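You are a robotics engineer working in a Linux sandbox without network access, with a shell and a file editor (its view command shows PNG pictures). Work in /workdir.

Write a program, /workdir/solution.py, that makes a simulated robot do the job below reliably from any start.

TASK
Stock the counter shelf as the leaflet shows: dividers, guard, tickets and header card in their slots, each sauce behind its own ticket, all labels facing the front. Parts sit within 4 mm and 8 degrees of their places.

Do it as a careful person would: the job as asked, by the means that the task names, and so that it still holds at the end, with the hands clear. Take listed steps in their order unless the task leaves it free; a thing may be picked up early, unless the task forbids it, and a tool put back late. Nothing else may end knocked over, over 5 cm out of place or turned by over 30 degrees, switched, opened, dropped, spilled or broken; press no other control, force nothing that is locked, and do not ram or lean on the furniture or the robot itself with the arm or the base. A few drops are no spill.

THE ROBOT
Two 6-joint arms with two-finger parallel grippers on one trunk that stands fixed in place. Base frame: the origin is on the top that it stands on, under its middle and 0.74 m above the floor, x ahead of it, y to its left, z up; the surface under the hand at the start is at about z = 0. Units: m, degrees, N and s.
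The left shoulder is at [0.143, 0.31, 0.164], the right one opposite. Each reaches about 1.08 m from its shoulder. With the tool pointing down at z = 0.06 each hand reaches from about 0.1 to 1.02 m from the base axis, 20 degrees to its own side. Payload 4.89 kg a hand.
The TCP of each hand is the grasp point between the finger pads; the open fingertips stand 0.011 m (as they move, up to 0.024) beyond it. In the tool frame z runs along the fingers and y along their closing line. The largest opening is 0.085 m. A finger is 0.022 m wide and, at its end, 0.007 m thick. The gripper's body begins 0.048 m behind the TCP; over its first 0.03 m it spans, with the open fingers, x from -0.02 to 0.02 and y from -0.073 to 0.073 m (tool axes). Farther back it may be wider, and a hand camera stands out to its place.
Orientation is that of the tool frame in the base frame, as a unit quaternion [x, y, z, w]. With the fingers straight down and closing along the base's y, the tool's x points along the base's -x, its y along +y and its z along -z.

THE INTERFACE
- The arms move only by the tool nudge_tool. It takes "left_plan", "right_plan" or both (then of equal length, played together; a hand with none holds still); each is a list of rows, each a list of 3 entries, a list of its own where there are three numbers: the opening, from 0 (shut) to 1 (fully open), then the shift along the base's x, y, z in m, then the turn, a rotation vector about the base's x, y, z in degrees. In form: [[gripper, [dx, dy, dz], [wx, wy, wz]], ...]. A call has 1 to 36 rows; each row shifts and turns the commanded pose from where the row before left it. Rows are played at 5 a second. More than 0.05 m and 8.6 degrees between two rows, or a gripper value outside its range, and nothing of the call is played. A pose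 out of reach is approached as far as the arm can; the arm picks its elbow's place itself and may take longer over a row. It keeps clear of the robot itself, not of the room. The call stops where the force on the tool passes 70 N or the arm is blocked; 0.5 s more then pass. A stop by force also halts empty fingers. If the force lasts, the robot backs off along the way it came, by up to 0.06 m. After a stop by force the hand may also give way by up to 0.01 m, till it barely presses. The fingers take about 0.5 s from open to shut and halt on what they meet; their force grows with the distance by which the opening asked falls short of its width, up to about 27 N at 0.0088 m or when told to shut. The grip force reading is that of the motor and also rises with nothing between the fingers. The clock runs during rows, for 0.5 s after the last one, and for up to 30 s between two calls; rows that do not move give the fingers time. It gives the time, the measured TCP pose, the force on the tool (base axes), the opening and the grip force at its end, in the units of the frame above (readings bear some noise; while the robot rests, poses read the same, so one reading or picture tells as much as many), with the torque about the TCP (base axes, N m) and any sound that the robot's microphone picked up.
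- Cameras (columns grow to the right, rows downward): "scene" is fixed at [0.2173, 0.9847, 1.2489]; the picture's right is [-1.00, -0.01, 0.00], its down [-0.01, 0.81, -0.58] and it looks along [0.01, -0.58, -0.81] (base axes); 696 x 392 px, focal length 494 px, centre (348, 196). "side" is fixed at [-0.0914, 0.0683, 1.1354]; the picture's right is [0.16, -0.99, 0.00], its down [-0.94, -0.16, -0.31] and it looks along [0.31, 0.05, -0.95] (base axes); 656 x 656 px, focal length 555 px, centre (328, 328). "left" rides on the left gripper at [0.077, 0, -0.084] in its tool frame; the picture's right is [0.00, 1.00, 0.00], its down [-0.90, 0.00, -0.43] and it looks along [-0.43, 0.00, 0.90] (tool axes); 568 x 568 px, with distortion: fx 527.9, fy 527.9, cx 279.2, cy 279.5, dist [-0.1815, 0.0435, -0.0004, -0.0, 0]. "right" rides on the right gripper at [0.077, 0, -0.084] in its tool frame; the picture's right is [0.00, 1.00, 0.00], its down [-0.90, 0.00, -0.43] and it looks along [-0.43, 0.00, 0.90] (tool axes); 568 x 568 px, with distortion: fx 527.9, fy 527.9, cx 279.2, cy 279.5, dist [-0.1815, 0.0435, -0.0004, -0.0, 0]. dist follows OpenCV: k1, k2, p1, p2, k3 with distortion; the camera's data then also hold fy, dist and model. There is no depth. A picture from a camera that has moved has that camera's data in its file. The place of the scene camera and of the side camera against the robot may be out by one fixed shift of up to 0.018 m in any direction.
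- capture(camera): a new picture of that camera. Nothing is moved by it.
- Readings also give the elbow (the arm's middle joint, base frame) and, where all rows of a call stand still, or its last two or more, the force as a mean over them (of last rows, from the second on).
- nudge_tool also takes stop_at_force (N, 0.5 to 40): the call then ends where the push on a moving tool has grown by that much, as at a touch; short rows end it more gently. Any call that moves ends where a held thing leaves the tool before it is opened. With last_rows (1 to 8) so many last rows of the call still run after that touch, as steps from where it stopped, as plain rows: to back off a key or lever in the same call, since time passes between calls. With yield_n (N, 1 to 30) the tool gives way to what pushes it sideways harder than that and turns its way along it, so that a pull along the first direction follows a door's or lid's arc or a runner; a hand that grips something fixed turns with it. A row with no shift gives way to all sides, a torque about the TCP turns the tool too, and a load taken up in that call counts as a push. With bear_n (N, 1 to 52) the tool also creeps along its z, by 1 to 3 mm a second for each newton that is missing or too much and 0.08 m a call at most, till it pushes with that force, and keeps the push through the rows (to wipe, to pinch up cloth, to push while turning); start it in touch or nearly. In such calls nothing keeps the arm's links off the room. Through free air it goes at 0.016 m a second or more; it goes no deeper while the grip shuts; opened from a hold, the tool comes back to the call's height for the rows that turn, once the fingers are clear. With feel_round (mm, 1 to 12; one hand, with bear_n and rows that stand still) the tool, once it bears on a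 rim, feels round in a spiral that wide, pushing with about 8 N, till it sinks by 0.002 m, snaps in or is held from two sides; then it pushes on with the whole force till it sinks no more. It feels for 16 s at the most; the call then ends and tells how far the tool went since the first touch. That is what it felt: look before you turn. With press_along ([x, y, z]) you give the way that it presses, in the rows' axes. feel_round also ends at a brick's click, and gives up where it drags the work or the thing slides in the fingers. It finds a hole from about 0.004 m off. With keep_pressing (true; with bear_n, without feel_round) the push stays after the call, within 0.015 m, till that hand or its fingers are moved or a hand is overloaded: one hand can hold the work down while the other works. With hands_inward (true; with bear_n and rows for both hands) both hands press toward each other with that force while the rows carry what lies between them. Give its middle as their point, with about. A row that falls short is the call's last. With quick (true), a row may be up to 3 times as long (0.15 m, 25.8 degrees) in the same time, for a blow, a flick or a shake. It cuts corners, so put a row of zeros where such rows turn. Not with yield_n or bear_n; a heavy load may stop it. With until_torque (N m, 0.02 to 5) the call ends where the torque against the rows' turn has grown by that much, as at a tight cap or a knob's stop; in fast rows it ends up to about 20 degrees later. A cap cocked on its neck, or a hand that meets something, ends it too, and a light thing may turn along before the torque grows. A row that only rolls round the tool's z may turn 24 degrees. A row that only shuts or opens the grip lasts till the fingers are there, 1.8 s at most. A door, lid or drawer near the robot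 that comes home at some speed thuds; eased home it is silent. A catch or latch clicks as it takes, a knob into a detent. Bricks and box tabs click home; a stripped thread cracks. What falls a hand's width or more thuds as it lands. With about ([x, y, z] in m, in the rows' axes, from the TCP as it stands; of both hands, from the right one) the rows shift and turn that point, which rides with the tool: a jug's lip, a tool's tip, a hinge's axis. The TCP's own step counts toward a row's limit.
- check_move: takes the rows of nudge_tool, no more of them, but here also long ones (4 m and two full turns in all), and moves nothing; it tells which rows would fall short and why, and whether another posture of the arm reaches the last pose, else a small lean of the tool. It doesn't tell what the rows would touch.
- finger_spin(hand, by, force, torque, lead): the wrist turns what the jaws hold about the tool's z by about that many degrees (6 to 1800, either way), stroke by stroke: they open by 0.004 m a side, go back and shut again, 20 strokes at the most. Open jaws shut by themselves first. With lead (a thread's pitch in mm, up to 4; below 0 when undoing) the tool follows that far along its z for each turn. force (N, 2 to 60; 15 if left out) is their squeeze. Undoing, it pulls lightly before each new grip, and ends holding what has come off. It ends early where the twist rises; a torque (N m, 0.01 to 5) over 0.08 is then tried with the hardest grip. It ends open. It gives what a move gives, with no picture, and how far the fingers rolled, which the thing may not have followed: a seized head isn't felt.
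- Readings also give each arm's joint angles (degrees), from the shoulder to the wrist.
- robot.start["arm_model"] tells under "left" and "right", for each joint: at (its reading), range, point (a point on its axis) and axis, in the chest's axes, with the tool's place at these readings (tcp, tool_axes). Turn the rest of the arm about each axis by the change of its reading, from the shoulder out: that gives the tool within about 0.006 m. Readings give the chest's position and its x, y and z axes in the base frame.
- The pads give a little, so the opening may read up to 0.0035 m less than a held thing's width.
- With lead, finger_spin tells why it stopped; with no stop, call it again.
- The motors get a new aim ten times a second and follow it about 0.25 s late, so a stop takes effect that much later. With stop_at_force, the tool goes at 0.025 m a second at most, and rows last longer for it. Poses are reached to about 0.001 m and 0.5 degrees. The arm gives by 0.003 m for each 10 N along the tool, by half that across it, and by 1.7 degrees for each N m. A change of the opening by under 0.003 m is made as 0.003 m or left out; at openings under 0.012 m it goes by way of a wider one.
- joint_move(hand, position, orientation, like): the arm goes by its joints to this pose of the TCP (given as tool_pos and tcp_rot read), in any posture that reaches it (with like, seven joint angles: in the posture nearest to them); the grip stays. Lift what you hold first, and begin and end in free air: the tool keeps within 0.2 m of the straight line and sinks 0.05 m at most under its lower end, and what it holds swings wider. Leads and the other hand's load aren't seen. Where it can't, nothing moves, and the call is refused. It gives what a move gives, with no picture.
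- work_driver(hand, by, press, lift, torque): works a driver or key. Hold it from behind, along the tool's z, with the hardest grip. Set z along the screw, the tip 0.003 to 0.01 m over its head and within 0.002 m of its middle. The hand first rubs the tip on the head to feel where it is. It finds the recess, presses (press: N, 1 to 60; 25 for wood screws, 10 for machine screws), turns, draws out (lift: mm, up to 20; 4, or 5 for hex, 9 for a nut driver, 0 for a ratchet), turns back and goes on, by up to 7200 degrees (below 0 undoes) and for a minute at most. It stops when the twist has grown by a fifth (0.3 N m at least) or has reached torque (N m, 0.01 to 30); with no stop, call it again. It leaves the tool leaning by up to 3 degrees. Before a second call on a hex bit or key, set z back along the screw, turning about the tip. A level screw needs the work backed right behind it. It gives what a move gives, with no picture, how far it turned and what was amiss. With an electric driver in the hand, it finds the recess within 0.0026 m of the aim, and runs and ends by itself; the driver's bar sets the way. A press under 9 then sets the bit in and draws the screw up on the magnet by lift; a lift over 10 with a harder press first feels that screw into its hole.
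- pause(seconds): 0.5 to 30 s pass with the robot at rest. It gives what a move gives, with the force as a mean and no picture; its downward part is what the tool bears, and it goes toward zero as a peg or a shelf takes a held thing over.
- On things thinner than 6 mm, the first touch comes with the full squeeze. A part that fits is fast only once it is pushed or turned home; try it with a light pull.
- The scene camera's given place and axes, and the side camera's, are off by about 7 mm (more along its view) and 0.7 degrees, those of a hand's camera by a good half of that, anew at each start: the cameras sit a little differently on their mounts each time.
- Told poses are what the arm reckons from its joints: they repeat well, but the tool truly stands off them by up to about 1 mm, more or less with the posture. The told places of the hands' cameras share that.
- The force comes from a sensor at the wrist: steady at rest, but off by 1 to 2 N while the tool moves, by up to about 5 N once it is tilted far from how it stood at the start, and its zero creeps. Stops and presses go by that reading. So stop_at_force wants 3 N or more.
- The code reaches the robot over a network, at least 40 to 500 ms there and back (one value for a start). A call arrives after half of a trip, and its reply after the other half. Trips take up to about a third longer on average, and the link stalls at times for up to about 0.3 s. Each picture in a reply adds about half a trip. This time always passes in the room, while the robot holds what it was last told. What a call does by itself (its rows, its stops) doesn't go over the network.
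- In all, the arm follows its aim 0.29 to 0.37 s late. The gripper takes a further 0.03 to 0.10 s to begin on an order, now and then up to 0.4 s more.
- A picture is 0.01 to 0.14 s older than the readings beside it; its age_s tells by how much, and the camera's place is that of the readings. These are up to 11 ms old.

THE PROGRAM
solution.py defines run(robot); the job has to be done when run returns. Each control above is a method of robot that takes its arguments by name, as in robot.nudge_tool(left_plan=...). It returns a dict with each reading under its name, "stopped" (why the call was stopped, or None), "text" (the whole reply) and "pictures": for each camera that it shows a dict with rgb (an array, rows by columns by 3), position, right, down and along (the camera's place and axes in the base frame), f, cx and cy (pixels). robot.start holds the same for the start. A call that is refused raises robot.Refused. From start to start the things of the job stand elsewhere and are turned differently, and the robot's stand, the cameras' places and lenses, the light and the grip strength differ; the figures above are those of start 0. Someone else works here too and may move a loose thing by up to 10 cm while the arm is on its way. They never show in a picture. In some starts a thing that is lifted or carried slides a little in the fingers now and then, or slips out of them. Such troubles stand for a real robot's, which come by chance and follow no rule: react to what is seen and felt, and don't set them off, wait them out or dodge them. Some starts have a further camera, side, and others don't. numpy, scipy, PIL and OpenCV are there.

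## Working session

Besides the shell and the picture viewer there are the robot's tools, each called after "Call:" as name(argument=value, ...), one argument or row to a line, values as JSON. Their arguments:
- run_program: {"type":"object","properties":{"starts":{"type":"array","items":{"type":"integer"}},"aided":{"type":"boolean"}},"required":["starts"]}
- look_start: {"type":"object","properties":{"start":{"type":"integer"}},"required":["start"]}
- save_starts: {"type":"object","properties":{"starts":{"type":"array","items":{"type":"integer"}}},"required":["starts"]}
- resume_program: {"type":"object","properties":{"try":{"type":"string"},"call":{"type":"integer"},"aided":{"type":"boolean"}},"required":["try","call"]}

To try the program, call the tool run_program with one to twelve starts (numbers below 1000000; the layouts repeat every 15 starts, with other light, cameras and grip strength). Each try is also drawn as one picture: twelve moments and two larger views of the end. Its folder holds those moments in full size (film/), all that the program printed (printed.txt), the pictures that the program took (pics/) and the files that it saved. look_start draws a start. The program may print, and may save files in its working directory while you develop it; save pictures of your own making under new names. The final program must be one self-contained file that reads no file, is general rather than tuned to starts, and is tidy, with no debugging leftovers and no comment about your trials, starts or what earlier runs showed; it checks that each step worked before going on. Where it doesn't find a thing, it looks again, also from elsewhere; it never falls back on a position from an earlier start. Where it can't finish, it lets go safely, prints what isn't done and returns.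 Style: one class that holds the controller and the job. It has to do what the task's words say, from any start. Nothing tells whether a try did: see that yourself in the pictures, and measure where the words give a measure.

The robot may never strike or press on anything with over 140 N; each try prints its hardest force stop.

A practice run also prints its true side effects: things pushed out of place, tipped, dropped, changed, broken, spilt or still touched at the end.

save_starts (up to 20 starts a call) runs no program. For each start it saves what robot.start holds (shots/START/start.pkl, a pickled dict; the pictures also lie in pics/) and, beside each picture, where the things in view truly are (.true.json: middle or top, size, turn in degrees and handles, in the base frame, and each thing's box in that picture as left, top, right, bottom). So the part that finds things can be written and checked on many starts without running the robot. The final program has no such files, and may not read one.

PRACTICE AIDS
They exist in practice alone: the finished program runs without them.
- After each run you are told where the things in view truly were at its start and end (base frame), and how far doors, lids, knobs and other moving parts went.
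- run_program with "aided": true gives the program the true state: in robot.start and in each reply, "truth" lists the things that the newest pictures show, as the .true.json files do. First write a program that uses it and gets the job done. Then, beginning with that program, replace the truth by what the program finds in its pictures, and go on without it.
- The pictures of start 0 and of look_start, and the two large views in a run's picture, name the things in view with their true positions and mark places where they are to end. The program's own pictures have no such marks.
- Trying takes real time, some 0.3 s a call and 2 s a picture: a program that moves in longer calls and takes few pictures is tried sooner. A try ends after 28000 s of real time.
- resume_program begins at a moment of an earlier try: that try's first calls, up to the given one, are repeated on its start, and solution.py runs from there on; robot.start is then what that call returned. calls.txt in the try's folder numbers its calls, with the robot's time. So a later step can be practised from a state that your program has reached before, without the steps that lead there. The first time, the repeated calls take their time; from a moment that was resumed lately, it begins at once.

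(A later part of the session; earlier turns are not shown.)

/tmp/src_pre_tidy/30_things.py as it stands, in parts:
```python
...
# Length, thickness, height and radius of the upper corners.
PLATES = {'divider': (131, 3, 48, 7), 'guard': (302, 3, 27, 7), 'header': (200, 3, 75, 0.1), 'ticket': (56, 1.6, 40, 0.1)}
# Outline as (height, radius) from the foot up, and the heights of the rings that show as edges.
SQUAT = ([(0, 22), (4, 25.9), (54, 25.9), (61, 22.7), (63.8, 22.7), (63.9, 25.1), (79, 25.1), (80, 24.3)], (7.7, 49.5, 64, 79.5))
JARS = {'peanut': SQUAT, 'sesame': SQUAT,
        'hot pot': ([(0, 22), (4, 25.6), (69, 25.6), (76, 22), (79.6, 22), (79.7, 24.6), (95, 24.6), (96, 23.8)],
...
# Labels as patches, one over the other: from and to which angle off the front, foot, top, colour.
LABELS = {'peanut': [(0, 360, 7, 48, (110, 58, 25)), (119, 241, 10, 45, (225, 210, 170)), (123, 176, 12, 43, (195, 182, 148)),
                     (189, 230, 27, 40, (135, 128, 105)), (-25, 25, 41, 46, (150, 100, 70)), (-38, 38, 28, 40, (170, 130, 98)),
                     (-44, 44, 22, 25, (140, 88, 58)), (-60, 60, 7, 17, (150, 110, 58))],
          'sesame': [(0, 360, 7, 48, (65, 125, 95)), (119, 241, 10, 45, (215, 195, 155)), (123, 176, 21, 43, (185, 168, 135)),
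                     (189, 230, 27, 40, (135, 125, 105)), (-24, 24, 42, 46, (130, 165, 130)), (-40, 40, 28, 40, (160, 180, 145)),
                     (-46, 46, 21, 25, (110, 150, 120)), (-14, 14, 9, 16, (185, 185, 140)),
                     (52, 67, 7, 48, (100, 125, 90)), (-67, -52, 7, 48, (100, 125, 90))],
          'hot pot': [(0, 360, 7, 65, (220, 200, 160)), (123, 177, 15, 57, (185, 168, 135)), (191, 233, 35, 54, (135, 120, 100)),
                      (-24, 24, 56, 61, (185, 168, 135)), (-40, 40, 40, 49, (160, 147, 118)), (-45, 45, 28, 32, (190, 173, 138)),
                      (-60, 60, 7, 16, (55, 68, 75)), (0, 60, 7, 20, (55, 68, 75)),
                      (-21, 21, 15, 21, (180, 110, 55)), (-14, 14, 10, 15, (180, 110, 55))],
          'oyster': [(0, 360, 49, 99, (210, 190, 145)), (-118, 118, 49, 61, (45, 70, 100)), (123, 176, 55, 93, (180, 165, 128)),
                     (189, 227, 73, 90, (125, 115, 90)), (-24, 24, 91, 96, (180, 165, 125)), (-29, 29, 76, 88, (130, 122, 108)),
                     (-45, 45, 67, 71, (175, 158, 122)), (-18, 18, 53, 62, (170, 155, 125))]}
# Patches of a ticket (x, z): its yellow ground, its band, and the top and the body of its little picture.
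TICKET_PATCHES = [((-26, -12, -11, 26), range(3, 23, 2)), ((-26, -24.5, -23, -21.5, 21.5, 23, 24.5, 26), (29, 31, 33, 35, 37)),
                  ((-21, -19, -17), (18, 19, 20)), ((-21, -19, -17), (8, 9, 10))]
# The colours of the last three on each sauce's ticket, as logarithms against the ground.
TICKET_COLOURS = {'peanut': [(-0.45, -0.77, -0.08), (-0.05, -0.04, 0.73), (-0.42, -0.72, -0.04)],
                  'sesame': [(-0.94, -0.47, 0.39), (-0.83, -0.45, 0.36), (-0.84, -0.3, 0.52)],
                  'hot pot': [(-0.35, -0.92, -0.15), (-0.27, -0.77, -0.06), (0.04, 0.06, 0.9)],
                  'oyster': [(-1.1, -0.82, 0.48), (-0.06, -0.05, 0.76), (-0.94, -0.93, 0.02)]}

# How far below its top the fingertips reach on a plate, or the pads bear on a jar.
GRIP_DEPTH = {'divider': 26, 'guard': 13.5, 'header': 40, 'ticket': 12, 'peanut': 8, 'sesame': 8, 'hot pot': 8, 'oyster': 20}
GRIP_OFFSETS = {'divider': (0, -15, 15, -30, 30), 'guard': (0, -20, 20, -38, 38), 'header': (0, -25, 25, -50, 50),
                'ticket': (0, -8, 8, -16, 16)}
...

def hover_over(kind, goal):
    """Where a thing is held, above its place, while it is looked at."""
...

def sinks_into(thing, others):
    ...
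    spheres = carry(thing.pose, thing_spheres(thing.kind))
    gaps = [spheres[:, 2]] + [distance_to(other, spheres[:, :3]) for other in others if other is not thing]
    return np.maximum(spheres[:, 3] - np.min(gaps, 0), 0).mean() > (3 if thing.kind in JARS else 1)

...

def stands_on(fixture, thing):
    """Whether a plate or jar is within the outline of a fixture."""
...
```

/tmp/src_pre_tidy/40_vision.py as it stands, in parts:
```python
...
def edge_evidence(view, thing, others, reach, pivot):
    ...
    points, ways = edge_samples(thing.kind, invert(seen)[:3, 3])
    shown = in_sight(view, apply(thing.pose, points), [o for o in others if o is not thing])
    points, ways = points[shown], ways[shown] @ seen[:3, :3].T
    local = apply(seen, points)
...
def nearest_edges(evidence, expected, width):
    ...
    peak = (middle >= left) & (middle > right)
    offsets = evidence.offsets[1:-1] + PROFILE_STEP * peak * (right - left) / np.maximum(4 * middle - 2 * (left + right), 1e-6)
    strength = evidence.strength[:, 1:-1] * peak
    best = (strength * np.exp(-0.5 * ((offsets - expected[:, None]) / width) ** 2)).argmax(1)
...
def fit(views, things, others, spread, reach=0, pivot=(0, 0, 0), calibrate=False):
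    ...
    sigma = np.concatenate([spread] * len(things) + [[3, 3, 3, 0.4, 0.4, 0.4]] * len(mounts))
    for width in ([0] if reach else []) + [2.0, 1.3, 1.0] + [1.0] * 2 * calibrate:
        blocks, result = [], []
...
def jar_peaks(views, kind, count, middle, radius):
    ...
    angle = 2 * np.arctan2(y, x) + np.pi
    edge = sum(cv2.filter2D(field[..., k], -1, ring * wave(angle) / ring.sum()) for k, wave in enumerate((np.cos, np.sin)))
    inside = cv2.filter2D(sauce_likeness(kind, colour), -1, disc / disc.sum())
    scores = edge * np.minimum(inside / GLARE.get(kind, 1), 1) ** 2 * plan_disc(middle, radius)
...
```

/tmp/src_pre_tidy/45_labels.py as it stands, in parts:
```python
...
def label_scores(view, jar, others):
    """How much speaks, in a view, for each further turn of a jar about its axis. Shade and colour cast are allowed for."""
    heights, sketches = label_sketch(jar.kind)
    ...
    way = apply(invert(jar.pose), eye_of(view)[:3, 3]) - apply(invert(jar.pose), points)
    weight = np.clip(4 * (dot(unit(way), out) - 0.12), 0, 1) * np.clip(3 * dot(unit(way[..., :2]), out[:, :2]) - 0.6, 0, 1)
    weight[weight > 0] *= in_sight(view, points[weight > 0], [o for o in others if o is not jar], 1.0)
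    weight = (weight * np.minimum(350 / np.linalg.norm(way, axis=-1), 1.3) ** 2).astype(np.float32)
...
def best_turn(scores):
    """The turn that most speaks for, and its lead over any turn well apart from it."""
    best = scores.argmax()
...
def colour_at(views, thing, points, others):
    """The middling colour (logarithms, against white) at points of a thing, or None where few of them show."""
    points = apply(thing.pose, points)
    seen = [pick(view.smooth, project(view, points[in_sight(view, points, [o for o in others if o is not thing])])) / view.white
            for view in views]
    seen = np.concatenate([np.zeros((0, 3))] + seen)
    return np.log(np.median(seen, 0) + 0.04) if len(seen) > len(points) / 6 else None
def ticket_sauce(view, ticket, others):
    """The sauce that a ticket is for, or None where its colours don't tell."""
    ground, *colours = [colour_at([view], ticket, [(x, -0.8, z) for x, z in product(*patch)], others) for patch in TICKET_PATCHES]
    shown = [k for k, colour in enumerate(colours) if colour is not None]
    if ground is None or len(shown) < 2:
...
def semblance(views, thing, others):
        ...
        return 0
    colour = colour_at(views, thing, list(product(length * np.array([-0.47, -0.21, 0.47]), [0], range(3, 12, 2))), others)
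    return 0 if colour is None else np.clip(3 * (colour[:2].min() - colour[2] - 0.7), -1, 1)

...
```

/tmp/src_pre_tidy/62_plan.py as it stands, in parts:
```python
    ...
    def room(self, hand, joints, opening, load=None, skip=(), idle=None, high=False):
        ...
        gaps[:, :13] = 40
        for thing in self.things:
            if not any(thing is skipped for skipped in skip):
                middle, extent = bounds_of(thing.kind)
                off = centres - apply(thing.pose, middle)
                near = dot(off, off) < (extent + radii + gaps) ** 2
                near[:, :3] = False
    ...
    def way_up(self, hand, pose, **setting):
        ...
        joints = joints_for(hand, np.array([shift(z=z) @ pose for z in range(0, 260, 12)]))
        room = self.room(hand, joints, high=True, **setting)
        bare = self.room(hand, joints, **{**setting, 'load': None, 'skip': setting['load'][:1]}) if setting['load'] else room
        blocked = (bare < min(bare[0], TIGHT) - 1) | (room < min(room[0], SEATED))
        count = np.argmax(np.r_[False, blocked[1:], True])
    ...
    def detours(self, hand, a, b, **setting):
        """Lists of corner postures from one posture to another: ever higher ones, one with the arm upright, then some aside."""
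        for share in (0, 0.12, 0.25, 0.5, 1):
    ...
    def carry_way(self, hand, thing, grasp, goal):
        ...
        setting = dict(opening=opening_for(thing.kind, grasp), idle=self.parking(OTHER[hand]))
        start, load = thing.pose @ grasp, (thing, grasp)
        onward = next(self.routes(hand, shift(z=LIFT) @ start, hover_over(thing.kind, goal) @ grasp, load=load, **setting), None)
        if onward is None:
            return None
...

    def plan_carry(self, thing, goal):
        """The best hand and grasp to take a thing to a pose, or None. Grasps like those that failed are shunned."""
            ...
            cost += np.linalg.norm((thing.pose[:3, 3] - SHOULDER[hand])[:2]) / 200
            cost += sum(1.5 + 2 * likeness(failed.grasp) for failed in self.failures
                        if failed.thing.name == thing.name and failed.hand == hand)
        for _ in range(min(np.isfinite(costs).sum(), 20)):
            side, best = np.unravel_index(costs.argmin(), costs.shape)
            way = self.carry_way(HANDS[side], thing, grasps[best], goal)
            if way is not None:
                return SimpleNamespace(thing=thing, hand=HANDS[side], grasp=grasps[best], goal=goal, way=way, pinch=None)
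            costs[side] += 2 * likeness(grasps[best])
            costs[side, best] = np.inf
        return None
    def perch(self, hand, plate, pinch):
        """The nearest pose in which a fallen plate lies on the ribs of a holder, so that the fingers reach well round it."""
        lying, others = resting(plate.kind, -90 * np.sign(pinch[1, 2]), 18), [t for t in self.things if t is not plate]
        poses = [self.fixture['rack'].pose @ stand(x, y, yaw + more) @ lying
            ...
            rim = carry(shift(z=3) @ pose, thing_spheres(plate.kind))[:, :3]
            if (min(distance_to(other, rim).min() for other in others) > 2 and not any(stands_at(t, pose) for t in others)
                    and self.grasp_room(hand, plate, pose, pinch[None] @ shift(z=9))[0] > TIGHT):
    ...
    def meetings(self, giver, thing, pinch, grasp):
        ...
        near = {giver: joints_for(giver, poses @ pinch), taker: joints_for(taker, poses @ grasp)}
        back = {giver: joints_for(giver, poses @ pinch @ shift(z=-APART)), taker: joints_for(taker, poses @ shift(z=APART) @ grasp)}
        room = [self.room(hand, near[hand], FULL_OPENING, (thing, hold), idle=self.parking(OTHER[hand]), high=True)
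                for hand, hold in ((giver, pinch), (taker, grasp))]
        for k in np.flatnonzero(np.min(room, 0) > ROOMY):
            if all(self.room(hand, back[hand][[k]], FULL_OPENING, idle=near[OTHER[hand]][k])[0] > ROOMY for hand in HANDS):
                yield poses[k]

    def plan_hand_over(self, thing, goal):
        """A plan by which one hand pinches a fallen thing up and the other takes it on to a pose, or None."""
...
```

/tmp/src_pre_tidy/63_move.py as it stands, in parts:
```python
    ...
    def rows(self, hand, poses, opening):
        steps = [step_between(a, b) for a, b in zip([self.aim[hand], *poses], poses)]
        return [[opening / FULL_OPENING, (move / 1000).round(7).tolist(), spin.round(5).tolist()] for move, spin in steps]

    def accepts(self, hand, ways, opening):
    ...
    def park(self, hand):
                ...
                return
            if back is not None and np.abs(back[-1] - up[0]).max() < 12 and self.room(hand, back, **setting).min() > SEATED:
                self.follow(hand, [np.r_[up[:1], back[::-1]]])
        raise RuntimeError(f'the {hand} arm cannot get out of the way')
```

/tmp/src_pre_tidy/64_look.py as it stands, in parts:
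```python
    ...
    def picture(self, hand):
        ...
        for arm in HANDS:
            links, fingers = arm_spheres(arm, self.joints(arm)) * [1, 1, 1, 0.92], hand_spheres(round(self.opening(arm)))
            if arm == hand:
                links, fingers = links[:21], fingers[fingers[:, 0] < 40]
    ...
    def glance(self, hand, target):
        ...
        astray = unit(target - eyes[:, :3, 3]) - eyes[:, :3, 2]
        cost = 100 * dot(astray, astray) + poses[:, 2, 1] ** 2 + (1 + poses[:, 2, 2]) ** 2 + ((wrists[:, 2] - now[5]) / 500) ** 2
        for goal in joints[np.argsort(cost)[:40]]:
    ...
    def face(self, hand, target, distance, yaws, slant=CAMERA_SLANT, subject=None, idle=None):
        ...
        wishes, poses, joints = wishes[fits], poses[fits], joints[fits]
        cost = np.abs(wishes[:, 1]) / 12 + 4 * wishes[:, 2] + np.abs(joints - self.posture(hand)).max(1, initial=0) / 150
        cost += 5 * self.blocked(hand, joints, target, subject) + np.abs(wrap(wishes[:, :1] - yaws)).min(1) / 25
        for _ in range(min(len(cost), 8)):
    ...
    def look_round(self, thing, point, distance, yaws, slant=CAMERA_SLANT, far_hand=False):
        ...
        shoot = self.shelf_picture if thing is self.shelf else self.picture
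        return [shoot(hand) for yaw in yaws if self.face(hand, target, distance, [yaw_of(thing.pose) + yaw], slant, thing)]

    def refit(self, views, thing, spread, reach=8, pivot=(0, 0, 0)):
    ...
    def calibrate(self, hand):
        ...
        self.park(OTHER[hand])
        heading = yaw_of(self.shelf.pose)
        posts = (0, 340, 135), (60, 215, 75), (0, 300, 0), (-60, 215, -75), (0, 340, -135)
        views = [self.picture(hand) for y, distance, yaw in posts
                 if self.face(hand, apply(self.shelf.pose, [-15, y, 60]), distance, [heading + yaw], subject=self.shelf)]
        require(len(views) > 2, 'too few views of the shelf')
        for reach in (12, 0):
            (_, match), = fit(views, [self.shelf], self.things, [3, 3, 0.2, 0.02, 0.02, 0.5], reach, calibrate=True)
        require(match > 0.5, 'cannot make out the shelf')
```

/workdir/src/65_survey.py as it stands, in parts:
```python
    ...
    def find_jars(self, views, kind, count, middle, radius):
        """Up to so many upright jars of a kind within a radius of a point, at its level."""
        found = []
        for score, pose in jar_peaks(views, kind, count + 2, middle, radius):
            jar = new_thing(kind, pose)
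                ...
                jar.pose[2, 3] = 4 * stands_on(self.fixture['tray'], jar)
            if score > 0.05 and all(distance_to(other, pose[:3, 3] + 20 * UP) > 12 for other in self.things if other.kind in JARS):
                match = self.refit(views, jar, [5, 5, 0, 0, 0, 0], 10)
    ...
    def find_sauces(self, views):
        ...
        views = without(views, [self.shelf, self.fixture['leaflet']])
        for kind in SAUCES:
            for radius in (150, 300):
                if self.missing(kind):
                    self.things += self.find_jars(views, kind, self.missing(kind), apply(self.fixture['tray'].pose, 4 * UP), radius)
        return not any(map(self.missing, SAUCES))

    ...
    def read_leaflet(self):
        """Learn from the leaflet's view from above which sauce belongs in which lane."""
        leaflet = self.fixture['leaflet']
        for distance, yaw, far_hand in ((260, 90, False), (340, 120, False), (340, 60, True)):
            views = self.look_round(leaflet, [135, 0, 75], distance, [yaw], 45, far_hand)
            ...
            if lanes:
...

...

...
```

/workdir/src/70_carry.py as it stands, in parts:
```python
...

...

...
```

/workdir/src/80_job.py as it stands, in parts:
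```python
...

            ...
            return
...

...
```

```bash
cd /workdir; python3 - <<'E'
import sys;sys.path.insert(0,'dev')
from ed import edit
edit('30_things.py',
("""PLATES = {'divider': (131, 3, 48, 7), 'guard': (302, 3, 27, 7), 'header': (200, 3, 75, 0.1), 'ticket': (56, 1.6, 40, 0.1)}""",
"""PLATES = {'divider': (131, 3, 48, 7), 'guard': (302, 3, 27, 7),
          'header': (200, 3, 75, 0.1), 'ticket': (56, 1.6, 40, 0.1)}"""),
("(79, 25.1), (80, 24.3)], (7.7, 49.5, 64, 79.5))","(79, 25.1), (80, 24.3)],\n         (7.7, 49.5, 64, 79.5))"),
(("LABELS = {'peanut'","# The colours of the last three"),'''LABELS = {
    'peanut': [(0, 360, 7, 48, (110, 58, 25)), (119, 241, 10, 45, (225, 210, 170)),
               (123, 176, 12, 43, (195, 182, 148)), (189, 230, 27, 40, (135, 128, 105)),
               (-25, 25, 41, 46, (150, 100, 70)), (-38, 38, 28, 40, (170, 130, 98)),
               (-44, 44, 22, 25, (140, 88, 58)), (-60, 60, 7, 17, (150, 110, 58))],
    'sesame': [(0, 360, 7, 48, (65, 125, 95)), (119, 241, 10, 45, (215, 195, 155)),
               (123, 176, 21, 43, (185, 168, 135)), (189, 230, 27, 40, (135, 125, 105)),
               (-24, 24, 42, 46, (130, 165, 130)), (-40, 40, 28, 40, (160, 180, 145)),
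               (-46, 46, 21, 25, (110, 150, 120)), (-14, 14, 9, 16, (185, 185, 140)),
               (52, 67, 7, 48, (100, 125, 90)), (-67, -52, 7, 48, (100, 125, 90))],
    'hot pot': [(0, 360, 7, 65, (220, 200, 160)), (123, 177, 15, 57, (185, 168, 135)),
                (191, 233, 35, 54, (135, 120, 100)), (-24, 24, 56, 61, (185, 168, 135)),
                (-40, 40, 40, 49, (160, 147, 118)), (-45, 45, 28, 32, (190, 173, 138)),
                (-60, 60, 7, 16, (55, 68, 75)), (0, 60, 7, 20, (55, 68, 75)),
                (-21, 21, 15, 21, (180, 110, 55)), (-14, 14, 10, 15, (180, 110, 55))],
    'oyster': [(0, 360, 49, 99, (210, 190, 145)), (-118, 118, 49, 61, (45, 70, 100)),
               (123, 176, 55, 93, (180, 165, 128)), (189, 227, 73, 90, (125, 115, 90)),
               (-24, 24, 91, 96, (180, 165, 125)), (-29, 29, 76, 88, (130, 122, 108)),
               (-45, 45, 67, 71, (175, 158, 122)), (-18, 18, 53, 62, (170, 155, 125))]}
# Patches of a ticket (x, z): its yellow ground, its band, and the top and the body of its little picture.
TICKET_PATCHES = [((-26, -12, -11, 26), range(3, 23, 2)),
                  ((-26, -24.5, -23, -21.5, 21.5, 23, 24.5, 26), (29, 31, 33, 35, 37)),
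                  ((-21, -19, -17), (18, 19, 20)), ((-21, -19, -17), (8, 9, 10))]
'''),
("'ticket': 12, 'peanut': 8,","'ticket': 12,\n              'peanut': 8,"),
("def hover_over(kind, goal):",'''def all_but(thing, things):
    return [other for other in things if other is not thing]


def hover_over(kind, goal):'''),
("for other in others if other is not thing]\n    return np.maximum(spheres","for other in all_but(thing, others)]\n    return np.maximum(spheres"),
("def stands_on(fixture, thing):",'''def vacant(pose, things):
    return not any(stands_at(thing, pose) for thing in things)


def stands_on(fixture, thing):'''),
)
edit('40_vision.py',
("[o for o in others if o is not thing])\n    points, ways","all_but(thing, others))\n    points, ways"),
("""    offsets = evidence.offsets[1:-1] + PROFILE_STEP * peak * (right - left) / np.maximum(4 * middle - 2 * (left + right), 1e-6)
""","""    bend = np.maximum(4 * middle - 2 * (left + right), 1e-6)
    offsets = evidence.offsets[1:-1] + PROFILE_STEP * peak * (right - left) / bend
"""),
("ring.sum()) for k, wave in enumerate((np.cos, np.sin)))","ring.sum())\n               for k, wave in enumerate((np.cos, np.sin)))"),
("    for width in ([0] if reach else []) + [2.0, 1.3, 1.0] + [1.0] * 2 * calibrate:","    widths = [2.0, 1.3, 1.0, 1.0, 1.0] if calibrate else [2.0, 1.3, 1.0]\n    for width in [0] + widths if reach else widths:"),
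)
edit('45_labels.py',
('''"""How much speaks, in a view, for each further turn of a jar about its axis. Shade and colour cast are allowed for."""''','''"""How well a view suits each further turn of a jar about its axis. Shade and colour cast are allowed for."""'''),
("0, 1) * np.clip(3 * dot(unit(way[..., :2])","0, 1)\n    weight *= np.clip(3 * dot(unit(way[..., :2])"),
("[o for o in others if o is not jar]","all_but(jar, others)"),
("""    points = apply(thing.pose, points)
    seen = [pick(view.smooth, project(view, points[in_sight(view, points, [o for o in others if o is not thing])])) / view.white
            for view in views]
""","""    points, others = apply(thing.pose, points), all_but(thing, others)
    seen = [pick(view.smooth, project(view, points[in_sight(view, points, others)])) / view.white for view in views]
"""),
("product(*patch)], others) for patch in TICKET_PATCHES]","product(*patch)], others)\n                        for patch in TICKET_PATCHES]"),
("""    colour = colour_at(views, thing, list(product(length * np.array([-0.47, -0.21, 0.47]), [0], range(3, 12, 2))), others)
""","""    foot = [(share * length, 0, z) for share in (-0.47, -0.21, 0.47) for z in range(3, 12, 2)]
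    colour = colour_at(views, thing, foot, others)
"""),
('"""The turn that most speaks for, and its lead over any turn well apart from it."""','"""The turn with the best score, and its lead over any turn well apart from it."""'),
)
edit('62_plan.py',
("""        room = self.room(hand, joints, high=True, **setting)
        bare = self.room(hand, joints, **{**setting, 'load': None, 'skip': setting['load'][:1]}) if setting['load'] else room
""","""        room = bare = self.room(hand, joints, high=True, **setting)
        if setting['load']:
            bare = self.room(hand, joints, **{**setting, 'load': None, 'skip': setting['load'][:1]})
"""),
("Lists of corner postures from one posture to another: ever higher ones, one with the arm upright, then some aside.","The corners of ways from one posture to another: ever higher ones, with the arm upright, then some aside."),
("""        start, load = thing.pose @ grasp, (thing, grasp)
        onward = next(self.routes(hand, shift(z=LIFT) @ start, hover_over(thing.kind, goal) @ grasp, load=load, **setting), None)
""","""        start, end, load = thing.pose @ grasp, hover_over(thing.kind, goal) @ grasp, (thing, grasp)
        onward = next(self.routes(hand, shift(z=LIFT) @ start, end, load=load, **setting), None)
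"""),
("""            cost += sum(1.5 + 2 * likeness(failed.grasp) for failed in self.failures
                        if failed.thing.name == thing.name and failed.hand == hand)
""","""            cost += sum(1.5 + 2 * likeness(failed.grasp) for failed in self.failures_with(thing) if failed.hand == hand)
"""),
("""            way = self.carry_way(HANDS[side], thing, grasps[best], goal)
            if way is not None:
                return SimpleNamespace(thing=thing, hand=HANDS[side], grasp=grasps[best], goal=goal, way=way, pinch=None)
            costs[side] += 2 * likeness(grasps[best])
""","""            hand, grasp = HANDS[side], grasps[best]
            way = self.carry_way(hand, thing, grasp, goal)
            if way is not None:
                return SimpleNamespace(thing=thing, hand=hand, grasp=grasp, goal=goal, way=way, pinch=None)
            costs[side] += 2 * likeness(grasp)
"""),
("    def plan_carry(self, thing, goal):",'''    def failures_with(self, thing):
        return [plan for plan in self.failures if plan.thing.name == thing.name]

    def plan_carry(self, thing, goal):'''),
("The nearest pose in which a fallen plate lies on the ribs of a holder, so that the fingers reach well round it.","The nearest pose in which a fallen plate lies on a holder's ribs, so that the fingers reach well round it."),
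("[t for t in self.things if t is not plate]","all_but(plate, self.things)"),
("not any(stands_at(t, pose) for t in others)","vacant(pose, others)"),
("shift(z=-APART)), taker:","shift(z=-APART)),\n                taker:"),
("idle=near[OTHER[hand]][k])[0] > ROOMY for hand in HANDS):","idle=near[OTHER[hand]][k])[0] > ROOMY\n                   for hand in HANDS):"),
(("    def plan_hand_over(self, thing, goal):",None),'''    def hand_over_options(self, thing, goal):
        """Cost, taking hand, pinch and grasp of each way to pass a fallen thing from one hand to the other."""
        pinches, (grasps, costs) = pinches_of(thing.kind), grasps_of(thing.kind)
        for giver, hand in permutations(HANDS):
            room = self.grasp_room(hand, thing, goal, grasps)
            usable, base = grasps[room > TIGHT], (costs + 30 / np.maximum(room, TIGHT))[room > TIGHT]
            for pinch, room in zip(pinches, self.grasp_room(giver, thing, thing.pose, pinches)):
                if room > TIGHT and len(usable):
                    apart = hands_apart(thing.kind, pinch @ shift(z=9), usable)
                    cost = np.where(apart > 6, base + 60 / np.maximum(apart, 6), np.inf) + 15 / room
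                    cost += 20 * (thing.pose @ pinch)[2, 2]
                    cost += np.linalg.norm(pinch[:3, 3] - bounds_of(thing.kind)[0]) / 20
                    cost += sum(2 + 3 * np.allclose(failed.pinch, pinch) for failed in self.failures_with(thing)
                                if failed.hand == hand and failed.pinch is not None)
                    if np.isfinite(cost.min()):
                        yield cost.min(), hand, pinch, usable[cost.argmin()]

    def plan_hand_over(self, thing, goal):
        """A plan by which one hand pinches a fallen thing up and the other takes it on to a pose, or None."""
        fallen = thing.pose
        for _, hand, pinch, grasp in sorted(self.hand_over_options(thing, goal), key=lambda option: option[0])[:10]:
            for meeting in islice(self.meetings(OTHER[hand], thing, pinch, grasp), 0, 12, 4):
                thing.pose = meeting
                way = self.carry_way(hand, thing, grasp, goal)
                thing.pose = fallen
                if way is not None and self.carry_way(OTHER[hand], thing, pinch, meeting) is not None:
                    return SimpleNamespace(thing=thing, hand=hand, grasp=grasp, goal=goal, way=way,
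                                           pinch=pinch, meeting=meeting)
        return None
'''),
)
edit('63_move.py',
("spin.round(5).tolist()] for move, spin in steps]","spin.round(5).tolist()]\n                for move, spin in steps]"),
("""            if back is not None and np.abs(back[-1] - up[0]).max() < 12 and self.room(hand, back, **setting).min() > SEATED:
""","""            if (back is not None and np.abs(back[-1] - up[0]).max() < 12
                    and self.room(hand, back, **setting).min() > SEATED):
"""))
edit('64_look.py',
("""            links, fingers = arm_spheres(arm, self.joints(arm)) * [1, 1, 1, 0.92], hand_spheres(round(self.opening(arm)))
""","""            links = arm_spheres(arm, self.joints(arm)) * [1, 1, 1, 0.92]
            fingers = hand_spheres(round(self.opening(arm)))
"""),
("** 2 + ((wrists[:, 2] - now[5]) / 500) ** 2","** 2\n        cost += ((wrists[:, 2] - now[5]) / 500) ** 2"),
("4 * wishes[:, 2] + np.abs(joints","4 * wishes[:, 2]\n        cost += np.abs(joints"),
("""        return [shoot(hand) for yaw in yaws if self.face(hand, target, distance, [yaw_of(thing.pose) + yaw], slant, thing)]""",
"""        return [shoot(hand) for yaw in yaws
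                if self.face(hand, target, distance, [yaw_of(thing.pose) + yaw], slant, thing)]"""),
("""        heading = yaw_of(self.shelf.pose)
""","""        shelf = self.shelf
"""),
("""                 if self.face(hand, apply(self.shelf.pose, [-15, y, 60]), distance, [heading + yaw], subject=self.shelf)]""",
"""                 if self.face(hand, apply(shelf.pose, [-15, y, 60]), away, [yaw_of(shelf.pose) + yaw], subject=shelf)]"""),
("for y, distance, yaw in posts","for y, away, yaw in posts"),
("fit(views, [self.shelf], self.things, [3, 3, 0.2","fit(views, [shelf], self.things, [3, 3, 0.2"),
("""        for thing in self.things:
            if thing is not skip:
                back = invert(thing.pose)
                hidden |= hides(thing.kind, apply(back, eyes), apply(back, target))
""","""        for thing in all_but(skip, self.things):
            back = invert(thing.pose)
            hidden |= hides(thing.kind, apply(back, eyes), apply(back, target))
"""))
edit('65_survey.py',
("        found = []\n        for score, pose in jar_peaks","        found, known = [], [thing for thing in self.things if thing.kind in JARS]\n        for score, pose in jar_peaks"),
("> 12 for other in self.things if other.kind in JARS):","> 12 for other in known):"),
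("""        for kind in SAUCES:
            for radius in (150, 300):
                if self.missing(kind):
                    self.things += self.find_jars(views, kind, self.missing(kind), apply(self.fixture['tray'].pose, 4 * UP), radius)
""","""        middle = apply(self.fixture['tray'].pose, 4 * UP)
        for kind, radius in product(SAUCES, (150, 300)):
            if self.missing(kind):
                self.things += self.find_jars(views, kind, self.missing(kind), middle, radius)
"""),
("""        leaflet = self.fixture['leaflet']
        for distance""","""        leaflet = self.fixture['leaflet']
        patches = [[(x + a, y, z + b) for x, y, z in lane for a, b in product((-4, 0, 4), repeat=2)]
                   for lane in LEAFLET_LANES]
        for distance"""),
(("            colours = [colour_at(views, leaflet, [(x + a","            lanes = all("),"            colours = [colour_at(views, leaflet, patch, self.things) for patch in patches]\n"),
("Fit a thing near where it was; if it matches poorly, also farther off, and a plate as leaning. Gives the match.","Fit a thing near where it was; if that fails, also farther off, and a plate as leaning. Gives the match."),
("if not any(stands_at(other, pose) for other in self.riders(rack))]","if vacant(pose, self.riders(rack))]"),
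("[other for other in self.things if other.kind not in FIXTURES and other is not thing]","[other for other in all_but(thing, self.things) if other.kind not in FIXTURES]"),
("Match and pose of a dropped thing, turned the way round that its corners, its colours and its last pose suggest.","Match and pose of a dropped thing, turned the way round that its corners, colours and last pose suggest."),
("""        return [plate for plate in self.riders(self.fixture['rack']) if plate.kind in PLATES and not self.find_plate(views, plate)]""",
"""        return [plate for plate in self.riders(self.fixture['rack'])
                if plate.kind in PLATES and not self.find_plate(views, plate)]"""),
("Tells whether a ticket can be read. If it is not the one that it was taken for, it trades names with that one.","Tells whether a ticket can be read. If it is another than it was taken for, the two trade names."),
("Find the sauces on the tray and which way their labels face. Those that don't show are sought where they were.","Find the sauces on the tray and which way they face. Those that don't show are sought where they were."),
("    def review_tray(self):",'''    def loose_jars(self):
        return [thing for thing in self.things if thing.kind in JARS and not stands_on(self.shelf, thing)]

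    def review_tray(self):'''),
("before = [thing for thing in self.things if thing.kind in JARS and not stands_on(self.shelf, thing)]","before = self.loose_jars()"),
("jars = [thing for thing in self.things if thing.kind in JARS and not stands_on(self.shelf, thing)]","jars = self.loose_jars()"),
("not any(stands_at(other, jar.pose) for other in jars)","vacant(jar.pose, jars)"),
)
edit('70_carry.py',
(("        match = self.refit(views, thing, [1, 1, 0, 0, 0, 0.3], 8) if","        require(match > least"),"""        if thing.kind == 'rack':
            match = self.refit(views, thing, [1, 1, 0, 0, 0, 0.3], 8)
        else:
            match = self.measure(views, thing)
        # A middling match may be that of a neighbour; it only counts once the rack has been looked at again.
        retry = any(failed.thing is thing for failed in self.failures)
        least = 0.3 if thing.kind not in PLATES else 0.45 if retry else 0.65
"""),
("Shut the fingers on a fallen thing, as low down as they go; on a plate just enough, lest they ride over it.","Shut the fingers on a fallen thing, as low as they go; on a plate just enough, lest they ride over it."),
("@ plan.grasp) and self.creep(hand, thing.pose @ plan.grasp, 4, 3),\n                f'the fingers meet","@ plan.grasp)\n                and self.creep(hand, thing.pose @ plan.grasp, 4, 3), f'the fingers meet"),
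("Fit a held thing, from a guess of its pose, to the views of its own hand and of the other. Gives the match.","Fit a held thing, from a guess of its pose, to the views of its own hand and the other. Gives the match."),
("""        guess = own.tool @ (shift(y=finger_offset(own)) @ invert(squared(grasp)) if thing.kind in PLATES else invert(grasp))
""","""        guess = own.tool @ invert(grasp)
        if thing.kind in PLATES:
            guess = own.tool @ shift(y=finger_offset(own)) @ invert(squared(grasp))
"""),
("""        for farther, aside, lower, least in ((0, 0, 0, 0.57), (60, 25, -10, 0.57), (60, -25, 5, 0.45), (0, 0, -15, 0.3)):""",
"""        posts = (0, 0, 0, 0.57), (60, 25, -10, 0.57), (60, -25, 5, 0.45), (0, 0, -15, 0.3)
        for farther, aside, lower, least in posts:"""),
("Lower the held thing till it bears, more firmly once it is in a slot of this depth. Tells whether it is down.","Lower the held thing till it bears, more firmly within a slot of this depth. Tells whether it is down."),
("down = self.approach(hand, shift(z=RIM[plate.kind] + 3) @ entry @ grasp) and self.slot_in(hand, goal, SLOT[plate.kind])","down = (self.approach(hand, shift(z=RIM[plate.kind] + 3) @ entry @ grasp)\n                and self.slot_in(hand, goal, SLOT[plate.kind]))"),
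("The guard barely fits between the side walls: dip one end, feel for the wall, and slot it in by that measure.","The guard barely fits between the side walls: dip one end, feel for the wall, and go by that measure."),
("@ goal @ grasp) and self.approach(hand, shift(z=14) @ goal @ grasp)\n                and self.push_home(hand, goal))","@ goal @ grasp)\n                and self.approach(hand, shift(z=14) @ goal @ grasp) and self.push_home(hand, goal))"),
("""        require(self.follow(hand, chain(ways, [np.r_[[self.posture(hand)], plan.way[1:]]])), f'no way with the {thing.name}')
        for along in (0, 0.9, -0.9, 0, 1.8, -1.8, None):
            require(along is not None, f'the {thing.name} does not go into its place')
""","""        planned = np.r_[[self.posture(hand)], plan.way[1:]]
        require(self.follow(hand, chain(ways, [planned])), f'no way with the {thing.name}')
        for along in (0, 0.9, -0.9, 0, 1.8, -1.8):
"""),
("""@ self.aim[hand], 15)
        self.let_go(hand)
""","""@ self.aim[hand], 15)
        else:
            raise RuntimeError(f'the {thing.name} does not go into its place')
        self.let_go(hand)
"""),
("""        shows = self.check_place(thing, [self.shelf_picture(eye) for eye in (watcher, hand)[:1 + (thing.kind in JARS)]])
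""","""        eyes = (watcher, hand) if thing.kind in JARS else (watcher,)
        shows = self.check_place(thing, [self.shelf_picture(eye) for eye in eyes])
"""),
("""        home, slot = stand(*thing.source[:2, 3], yaw_of(thing.source), thing.source[2, 3]), 10 * (thing.kind in PLATES)
        if is_pinch(grasp):
            home, slot = thing.source, 0
""","""        home, slot = thing.source, 0
        if not is_pinch(grasp):
            home, slot = stand(*home[:2, 3], yaw_of(home), home[2, 3]), 10 if thing.kind in PLATES else 0
"""),
)
edit('80_job.py',
("if not any(stands_at(other, pose) for other in self.things if other is not thing)]","if vacant(pose, all_but(thing, self.things))]"),
("[thing for thing in self.things if thing is not rack and not stands_on(rack, thing)]","[thing for thing in all_but(rack, self.things) if not stands_on(rack, thing)]"),
(("            pose = shift(*apply(turn(z=heading)","                yield pose"),"""            turned = rack.pose @ shift(*middle) @ turn(z=angle) @ shift(*-middle)
            pose = shift(*apply(turn(z=heading), [way, 0, 0])) @ turned
            astray = np.linalg.norm(apply(pose - self.rack_home, [middle, 0 * middle]), axis=1).max()
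            if room(pose) >= least and astray < 42:
"""),
("""                        best = gain.sum(), pose, hand, grasps[np.argmin(np.where(room > TIGHT, costs + 30 / room, np.inf))]
""","""                        cost = np.where(room > TIGHT, costs + 30 / room, np.inf)
                        best = gain.sum(), pose, hand, grasps[cost.argmin()]
"""),
("sum(failed.thing.name == thing.name for failed in self.failures) < 6","len(self.failures_with(thing)) < 6"),
("""                self.failures += [plan] * (not plan.thing.done)
""","""                if not plan.thing.done:
                    self.failures.append(plan)
"""),
("""        for plate in self.review_rack() + [thing] * (not stands_on(self.fixture['rack'], thing)):
""","""        lost = self.review_rack()
        for plate in lost if stands_on(self.fixture['rack'], thing) else lost + [thing]:
"""),
("key=lambda hand: -self.tool(hand)[2, 3] + 1000 * bool(self.load[hand]))","key=lambda hand: (bool(self.load[hand]), -self.tool(hand)[2, 3]))"),
)
E
python3 dev/build.py; awk 'length>120 {printf "%s:%d:%s\n", substr(FILENAME,5,2), FNR, $0}' src/*.py; python3 -m py_compile solution.py; wc -l solution.py; cat dev/build.py; (timeout 500 python3 dev/mock.py 0 1 2 3 4 5 6 7 > /tmp/mock_a.txt 2>&1 & timeout 500 python3 dev/mock.py 8 9 10 11 12 13 14 > /tmp/mock_b.txt 2>&1; wait); cut -c1-250 /tmp/mock_a.txt /tmp/mock_b.txt
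```

```text
2125 solution.py
import sys,glob
parts=[open(f).read() for f in sorted(glob.glob('/workdir/src/*.py'))]
out=parts[0]
for p in parts[1:]: out+=('\n' if p.startswith('    ') else '\n\n')+p
for f in sys.argv[1:]: out+='\n\n'+open(f).read()
open('/workdir/solution.py','w').write(out)
compile(out,'solution.py','exec')
0: 55 L1 R4 div:r0(317,53,0) div:r0(317,53,0) div:r0(317,53,0) hea:r9(359,53,-0) gua:l0(423,37,-0) pea:r9(270,62,-0) ses:l0(272,52,45) hot:r0(272,52,-0) oys:r0(272,52,-30) tray4 oys:l0(271,52,15) oys:l0(269,62,15) hot:r10(267,62,-0) hot:l0(335,53,15)
1: 55 L1 R4 div:r0(317,53,0) div:r0(317,53,0) div:r0(317,53,0) hea:r0(359,53,0) gua:r0(423,37,0) pea:l9(272,52,30) ses:l0(272,52,15) hot:l0(272,52,15) oys:r9(272,52,-30) tray4 oys:l0(271,52,0) oys:l0(271,52,0) hot:l10(335,53,15) hot:l0(267,62,0) ses:
2: 55 L1 R4 div:r0(317,53,0) div:r0(317,53,0) div:r0(317,53,0) hea:l0(359,53,-0) gua:l0(423,37,-0) pea:r9(272,52,-0) ses:l0(272,52,45) hot:r0(272,52,-0) oys:r0(338,53,-30) tray4 oys:l0(271,52,15) oys:l0(269,62,15) hot:r10(267,62,-0) hot:l0(335,53,15)
3: 55 L1 R4 div:r0(317,53,0) div:r0(317,53,0) div:r0(317,53,0) hea:r0(359,53,-0) gua:l0(423,37,-0) pea:r0(272,52,-0) ses:r0(272,52,-0) hot:r0(272,52,-0) oys:r0(272,52,-15) tray4 oys:l0(271,52,15) oys:l0(269,62,-0) hot:l10(335,53,15) hot:l0(270,52,15)
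4: 55 L1 R4 div:r0(317,53,-0) div:r0(317,53,-0) div:r0(317,53,-0) hea:r0(359,53,-0) gua:l0(423,37,-0) pea:l0(338,53,60) ses:r0(272,52,-0) hot:r0(272,52,-15) oys:r0(272,52,-30) tray4 oys:l0(271,52,-0) oys:l0(337,53,-0) hot:l10(335,53,15) hot:l0(270,52
5: 55 L1 R4 div:r0(317,53,-0) div:r0(317,53,-0) div:r0(317,53,-0) hea:r0(359,53,-0) gua:r0(423,37,-0) ses:r9(272,52,-15) oys:l0(272,52,-0) SLIDE[17.4 10   0 ] pea:l0(272,52,15) hot:l9(272,52,15) tray4 oys:l0(271,52,-0) oys:l0(271,52,-0) hot:l10(335,5
6: 55 L1 R4 div:r0(317,53,-0) div:r0(317,53,-0) div:r0(317,53,-0) hea:r9(359,53,0) gua:r0(423,37,0) ses:l0(338,53,30) hot:l0(272,52,0) oys:l0(272,52,0) SLIDE[-1.6 -0.1 -8 ] pea:l9(272,52,15) tray4 oys:l0(271,52,0) oys:l0(271,52,0) hot:l10(335,53,15) 
7: 55 L1 R4 div:r0(317,53,-0) div:r0(317,53,-0) div:r0(317,53,-0) hea:r0(359,53,0) gua:r0(423,37,0) pea:l0(270,62,15) ses:l0(272,52,0) hot:l0(272,52,0) oys:r0(272,52,-45) tray4 oys:l0(271,52,0) oys:l0(269,62,0) hot:l10(335,53,0) hot:l0(267,62,0) ses:
8: 55 L1 R4 div:r0(317,53,0) div:r0(317,53,0) div:r0(317,53,0) hea:r0(359,53,-0) gua:r0(423,37,-0) pea:l9(272,52,15) ses:l0(338,53,30) hot:l0(272,52,-0) oys:r0(338,53,-45) tray4 oys:l0(271,52,-0) oys:l0(269,62,-0) hot:l10(335,53,15) hot:l0(270,52,-0)
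9: 55 L1 R4 div:r0(317,53,-0) div:r0(317,53,-0) div:r0(317,53,-0) hea:r0(359,53,0) gua:r0(423,37,0) pea:l9(272,52,15) ses:l0(272,52,15) hot:l0(272,52,0) oys:r9(272,52,-45) tray4 oys:l0(271,52,0) oys:l0(269,62,0) hot:l10(335,53,15) hot:l0(267,62,0) se
10: 55 L1 R4 div:r0(317,53,-0) div:r0(317,53,-0) div:r0(317,53,-0) hea:r0(359,53,0) gua:r0(423,37,0) pea:l9(272,52,15) ses:l0(272,52,0) hot:l0(272,52,0) oys:r9(338,53,-45) tray4 oys:l0(269,62,0) oys:l0(271,52,0) hot:l10(335,53,0) hot:l0(267,62,0) ses
11: 55 L1 R4 div:r0(317,53,-0) div:r0(317,53,-0) div:r0(317,53,-0) hea:r0(359,53,0) gua:r0(423,37,0) pea:l0(338,53,45) ses:r0(272,52,0) hot:r0(272,52,-15) oys:r0(272,52,-15) tray4 oys:l0(271,52,0) oys:l0(271,52,0) hot:l10(335,53,15) hot:l0(267,62,0) 
12: 55 L1 R4 div:r0(317,53,0) div:r0(317,53,0) div:r0(317,53,0) hea:r0(359,53,0) gua:r0(423,37,0) pea:l0(338,53,30) ses:r9(272,52,-30) hot:r9(338,53,-30) oys:r0(272,52,-30) tray4 oys:l0(271,52,0) oys:l0(269,62,0) hot:l10(267,62,0) hot:l0(267,62,0) se
13: 55 L1 R4 div:r0(317,53,-0) div:r0(317,53,-0) div:r0(317,53,-0) hea:r0(359,53,0) gua:r0(423,37,0) ses:l9(272,52,0) oys:l0(272,52,0) SLIDE[28  0  0.] pea:l9(272,52,15) hot:l0(272,52,0) tray4 oys:l0(269,62,0) oys:l0(269,62,0) hot:l10(335,53,0) hot:l
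14: 55 L1 R4 div:r0(317,53,-0) div:r0(317,53,-0) div:r0(317,53,-0) hea:r9(359,53,-0) gua:l0(423,37,-0) pea:l0(272,52,30) ses:r0(272,52,-0) hot:l0(272,52,15) oys:r0(272,52,-15) tray4 oys:l0(271,52,15) oys:l0(271,52,-0) hot:l10(335,53,15) hot:l0(267,62
```

```bash
cd /workdir; cat /tmp/mock_a.txt /tmp/mock_b.txt | awk '{print $1, substr($0,length($0)-60)}'; python3 dev/build.py; rm -rf /tmp/src_042; cp -r src /tmp/src_042; grep -c log solution.py
```

```text
0: [-241.0, 0.0, 315.0], [-162.0, 169.0, 315.0]] 13 s cpu 1111 s
1: -241.0, -0.0, 315.0], [-162.0, 169.0, 315.0]] 11 s cpu 1026 s
2: [-241.0, 0.0, 315.0], [-162.0, 169.0, 315.0]] 12 s cpu 1139 s
3: [-241.0, 0.0, 315.0], [-162.0, 169.0, 315.0]] 12 s cpu 1036 s
4: [-241.0, 0.0, 315.0], [-162.0, 169.0, 315.0]] 11 s cpu 1036 s
5: [-241.0, 0.0, 315.0], [-162.0, 169.0, 315.0]] 13 s cpu 1136 s
6: -241.0, -0.0, 315.0], [-162.0, 169.0, 315.0]] 11 s cpu 1161 s
7: -241.0, -0.0, 315.0], [-162.0, 169.0, 315.0]] 10 s cpu 1065 s
8: [-241.0, 0.0, 315.0], [-162.0, 169.0, 315.0]] 11 s cpu 1093 s
9: -241.0, -0.0, 315.0], [-162.0, 169.0, 315.0]] 12 s cpu 1062 s
10: -241.0, -0.0, 315.0], [-162.0, 169.0, 315.0]] 11 s cpu 1070 s
11: -241.0, -0.0, 315.0], [-162.0, 169.0, 315.0]] 11 s cpu 1040 s
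12: -241.0, -0.0, 315.0], [-162.0, 169.0, 315.0]] 12 s cpu 1073 s
13: -241.0, -0.0, 315.0], [-162.0, 169.0, 315.0]] 12 s cpu 1104 s
14: [-241.0, 0.0, 315.0], [-162.0, 169.0, 315.0]] 11 s cpu 1070 s
9
```

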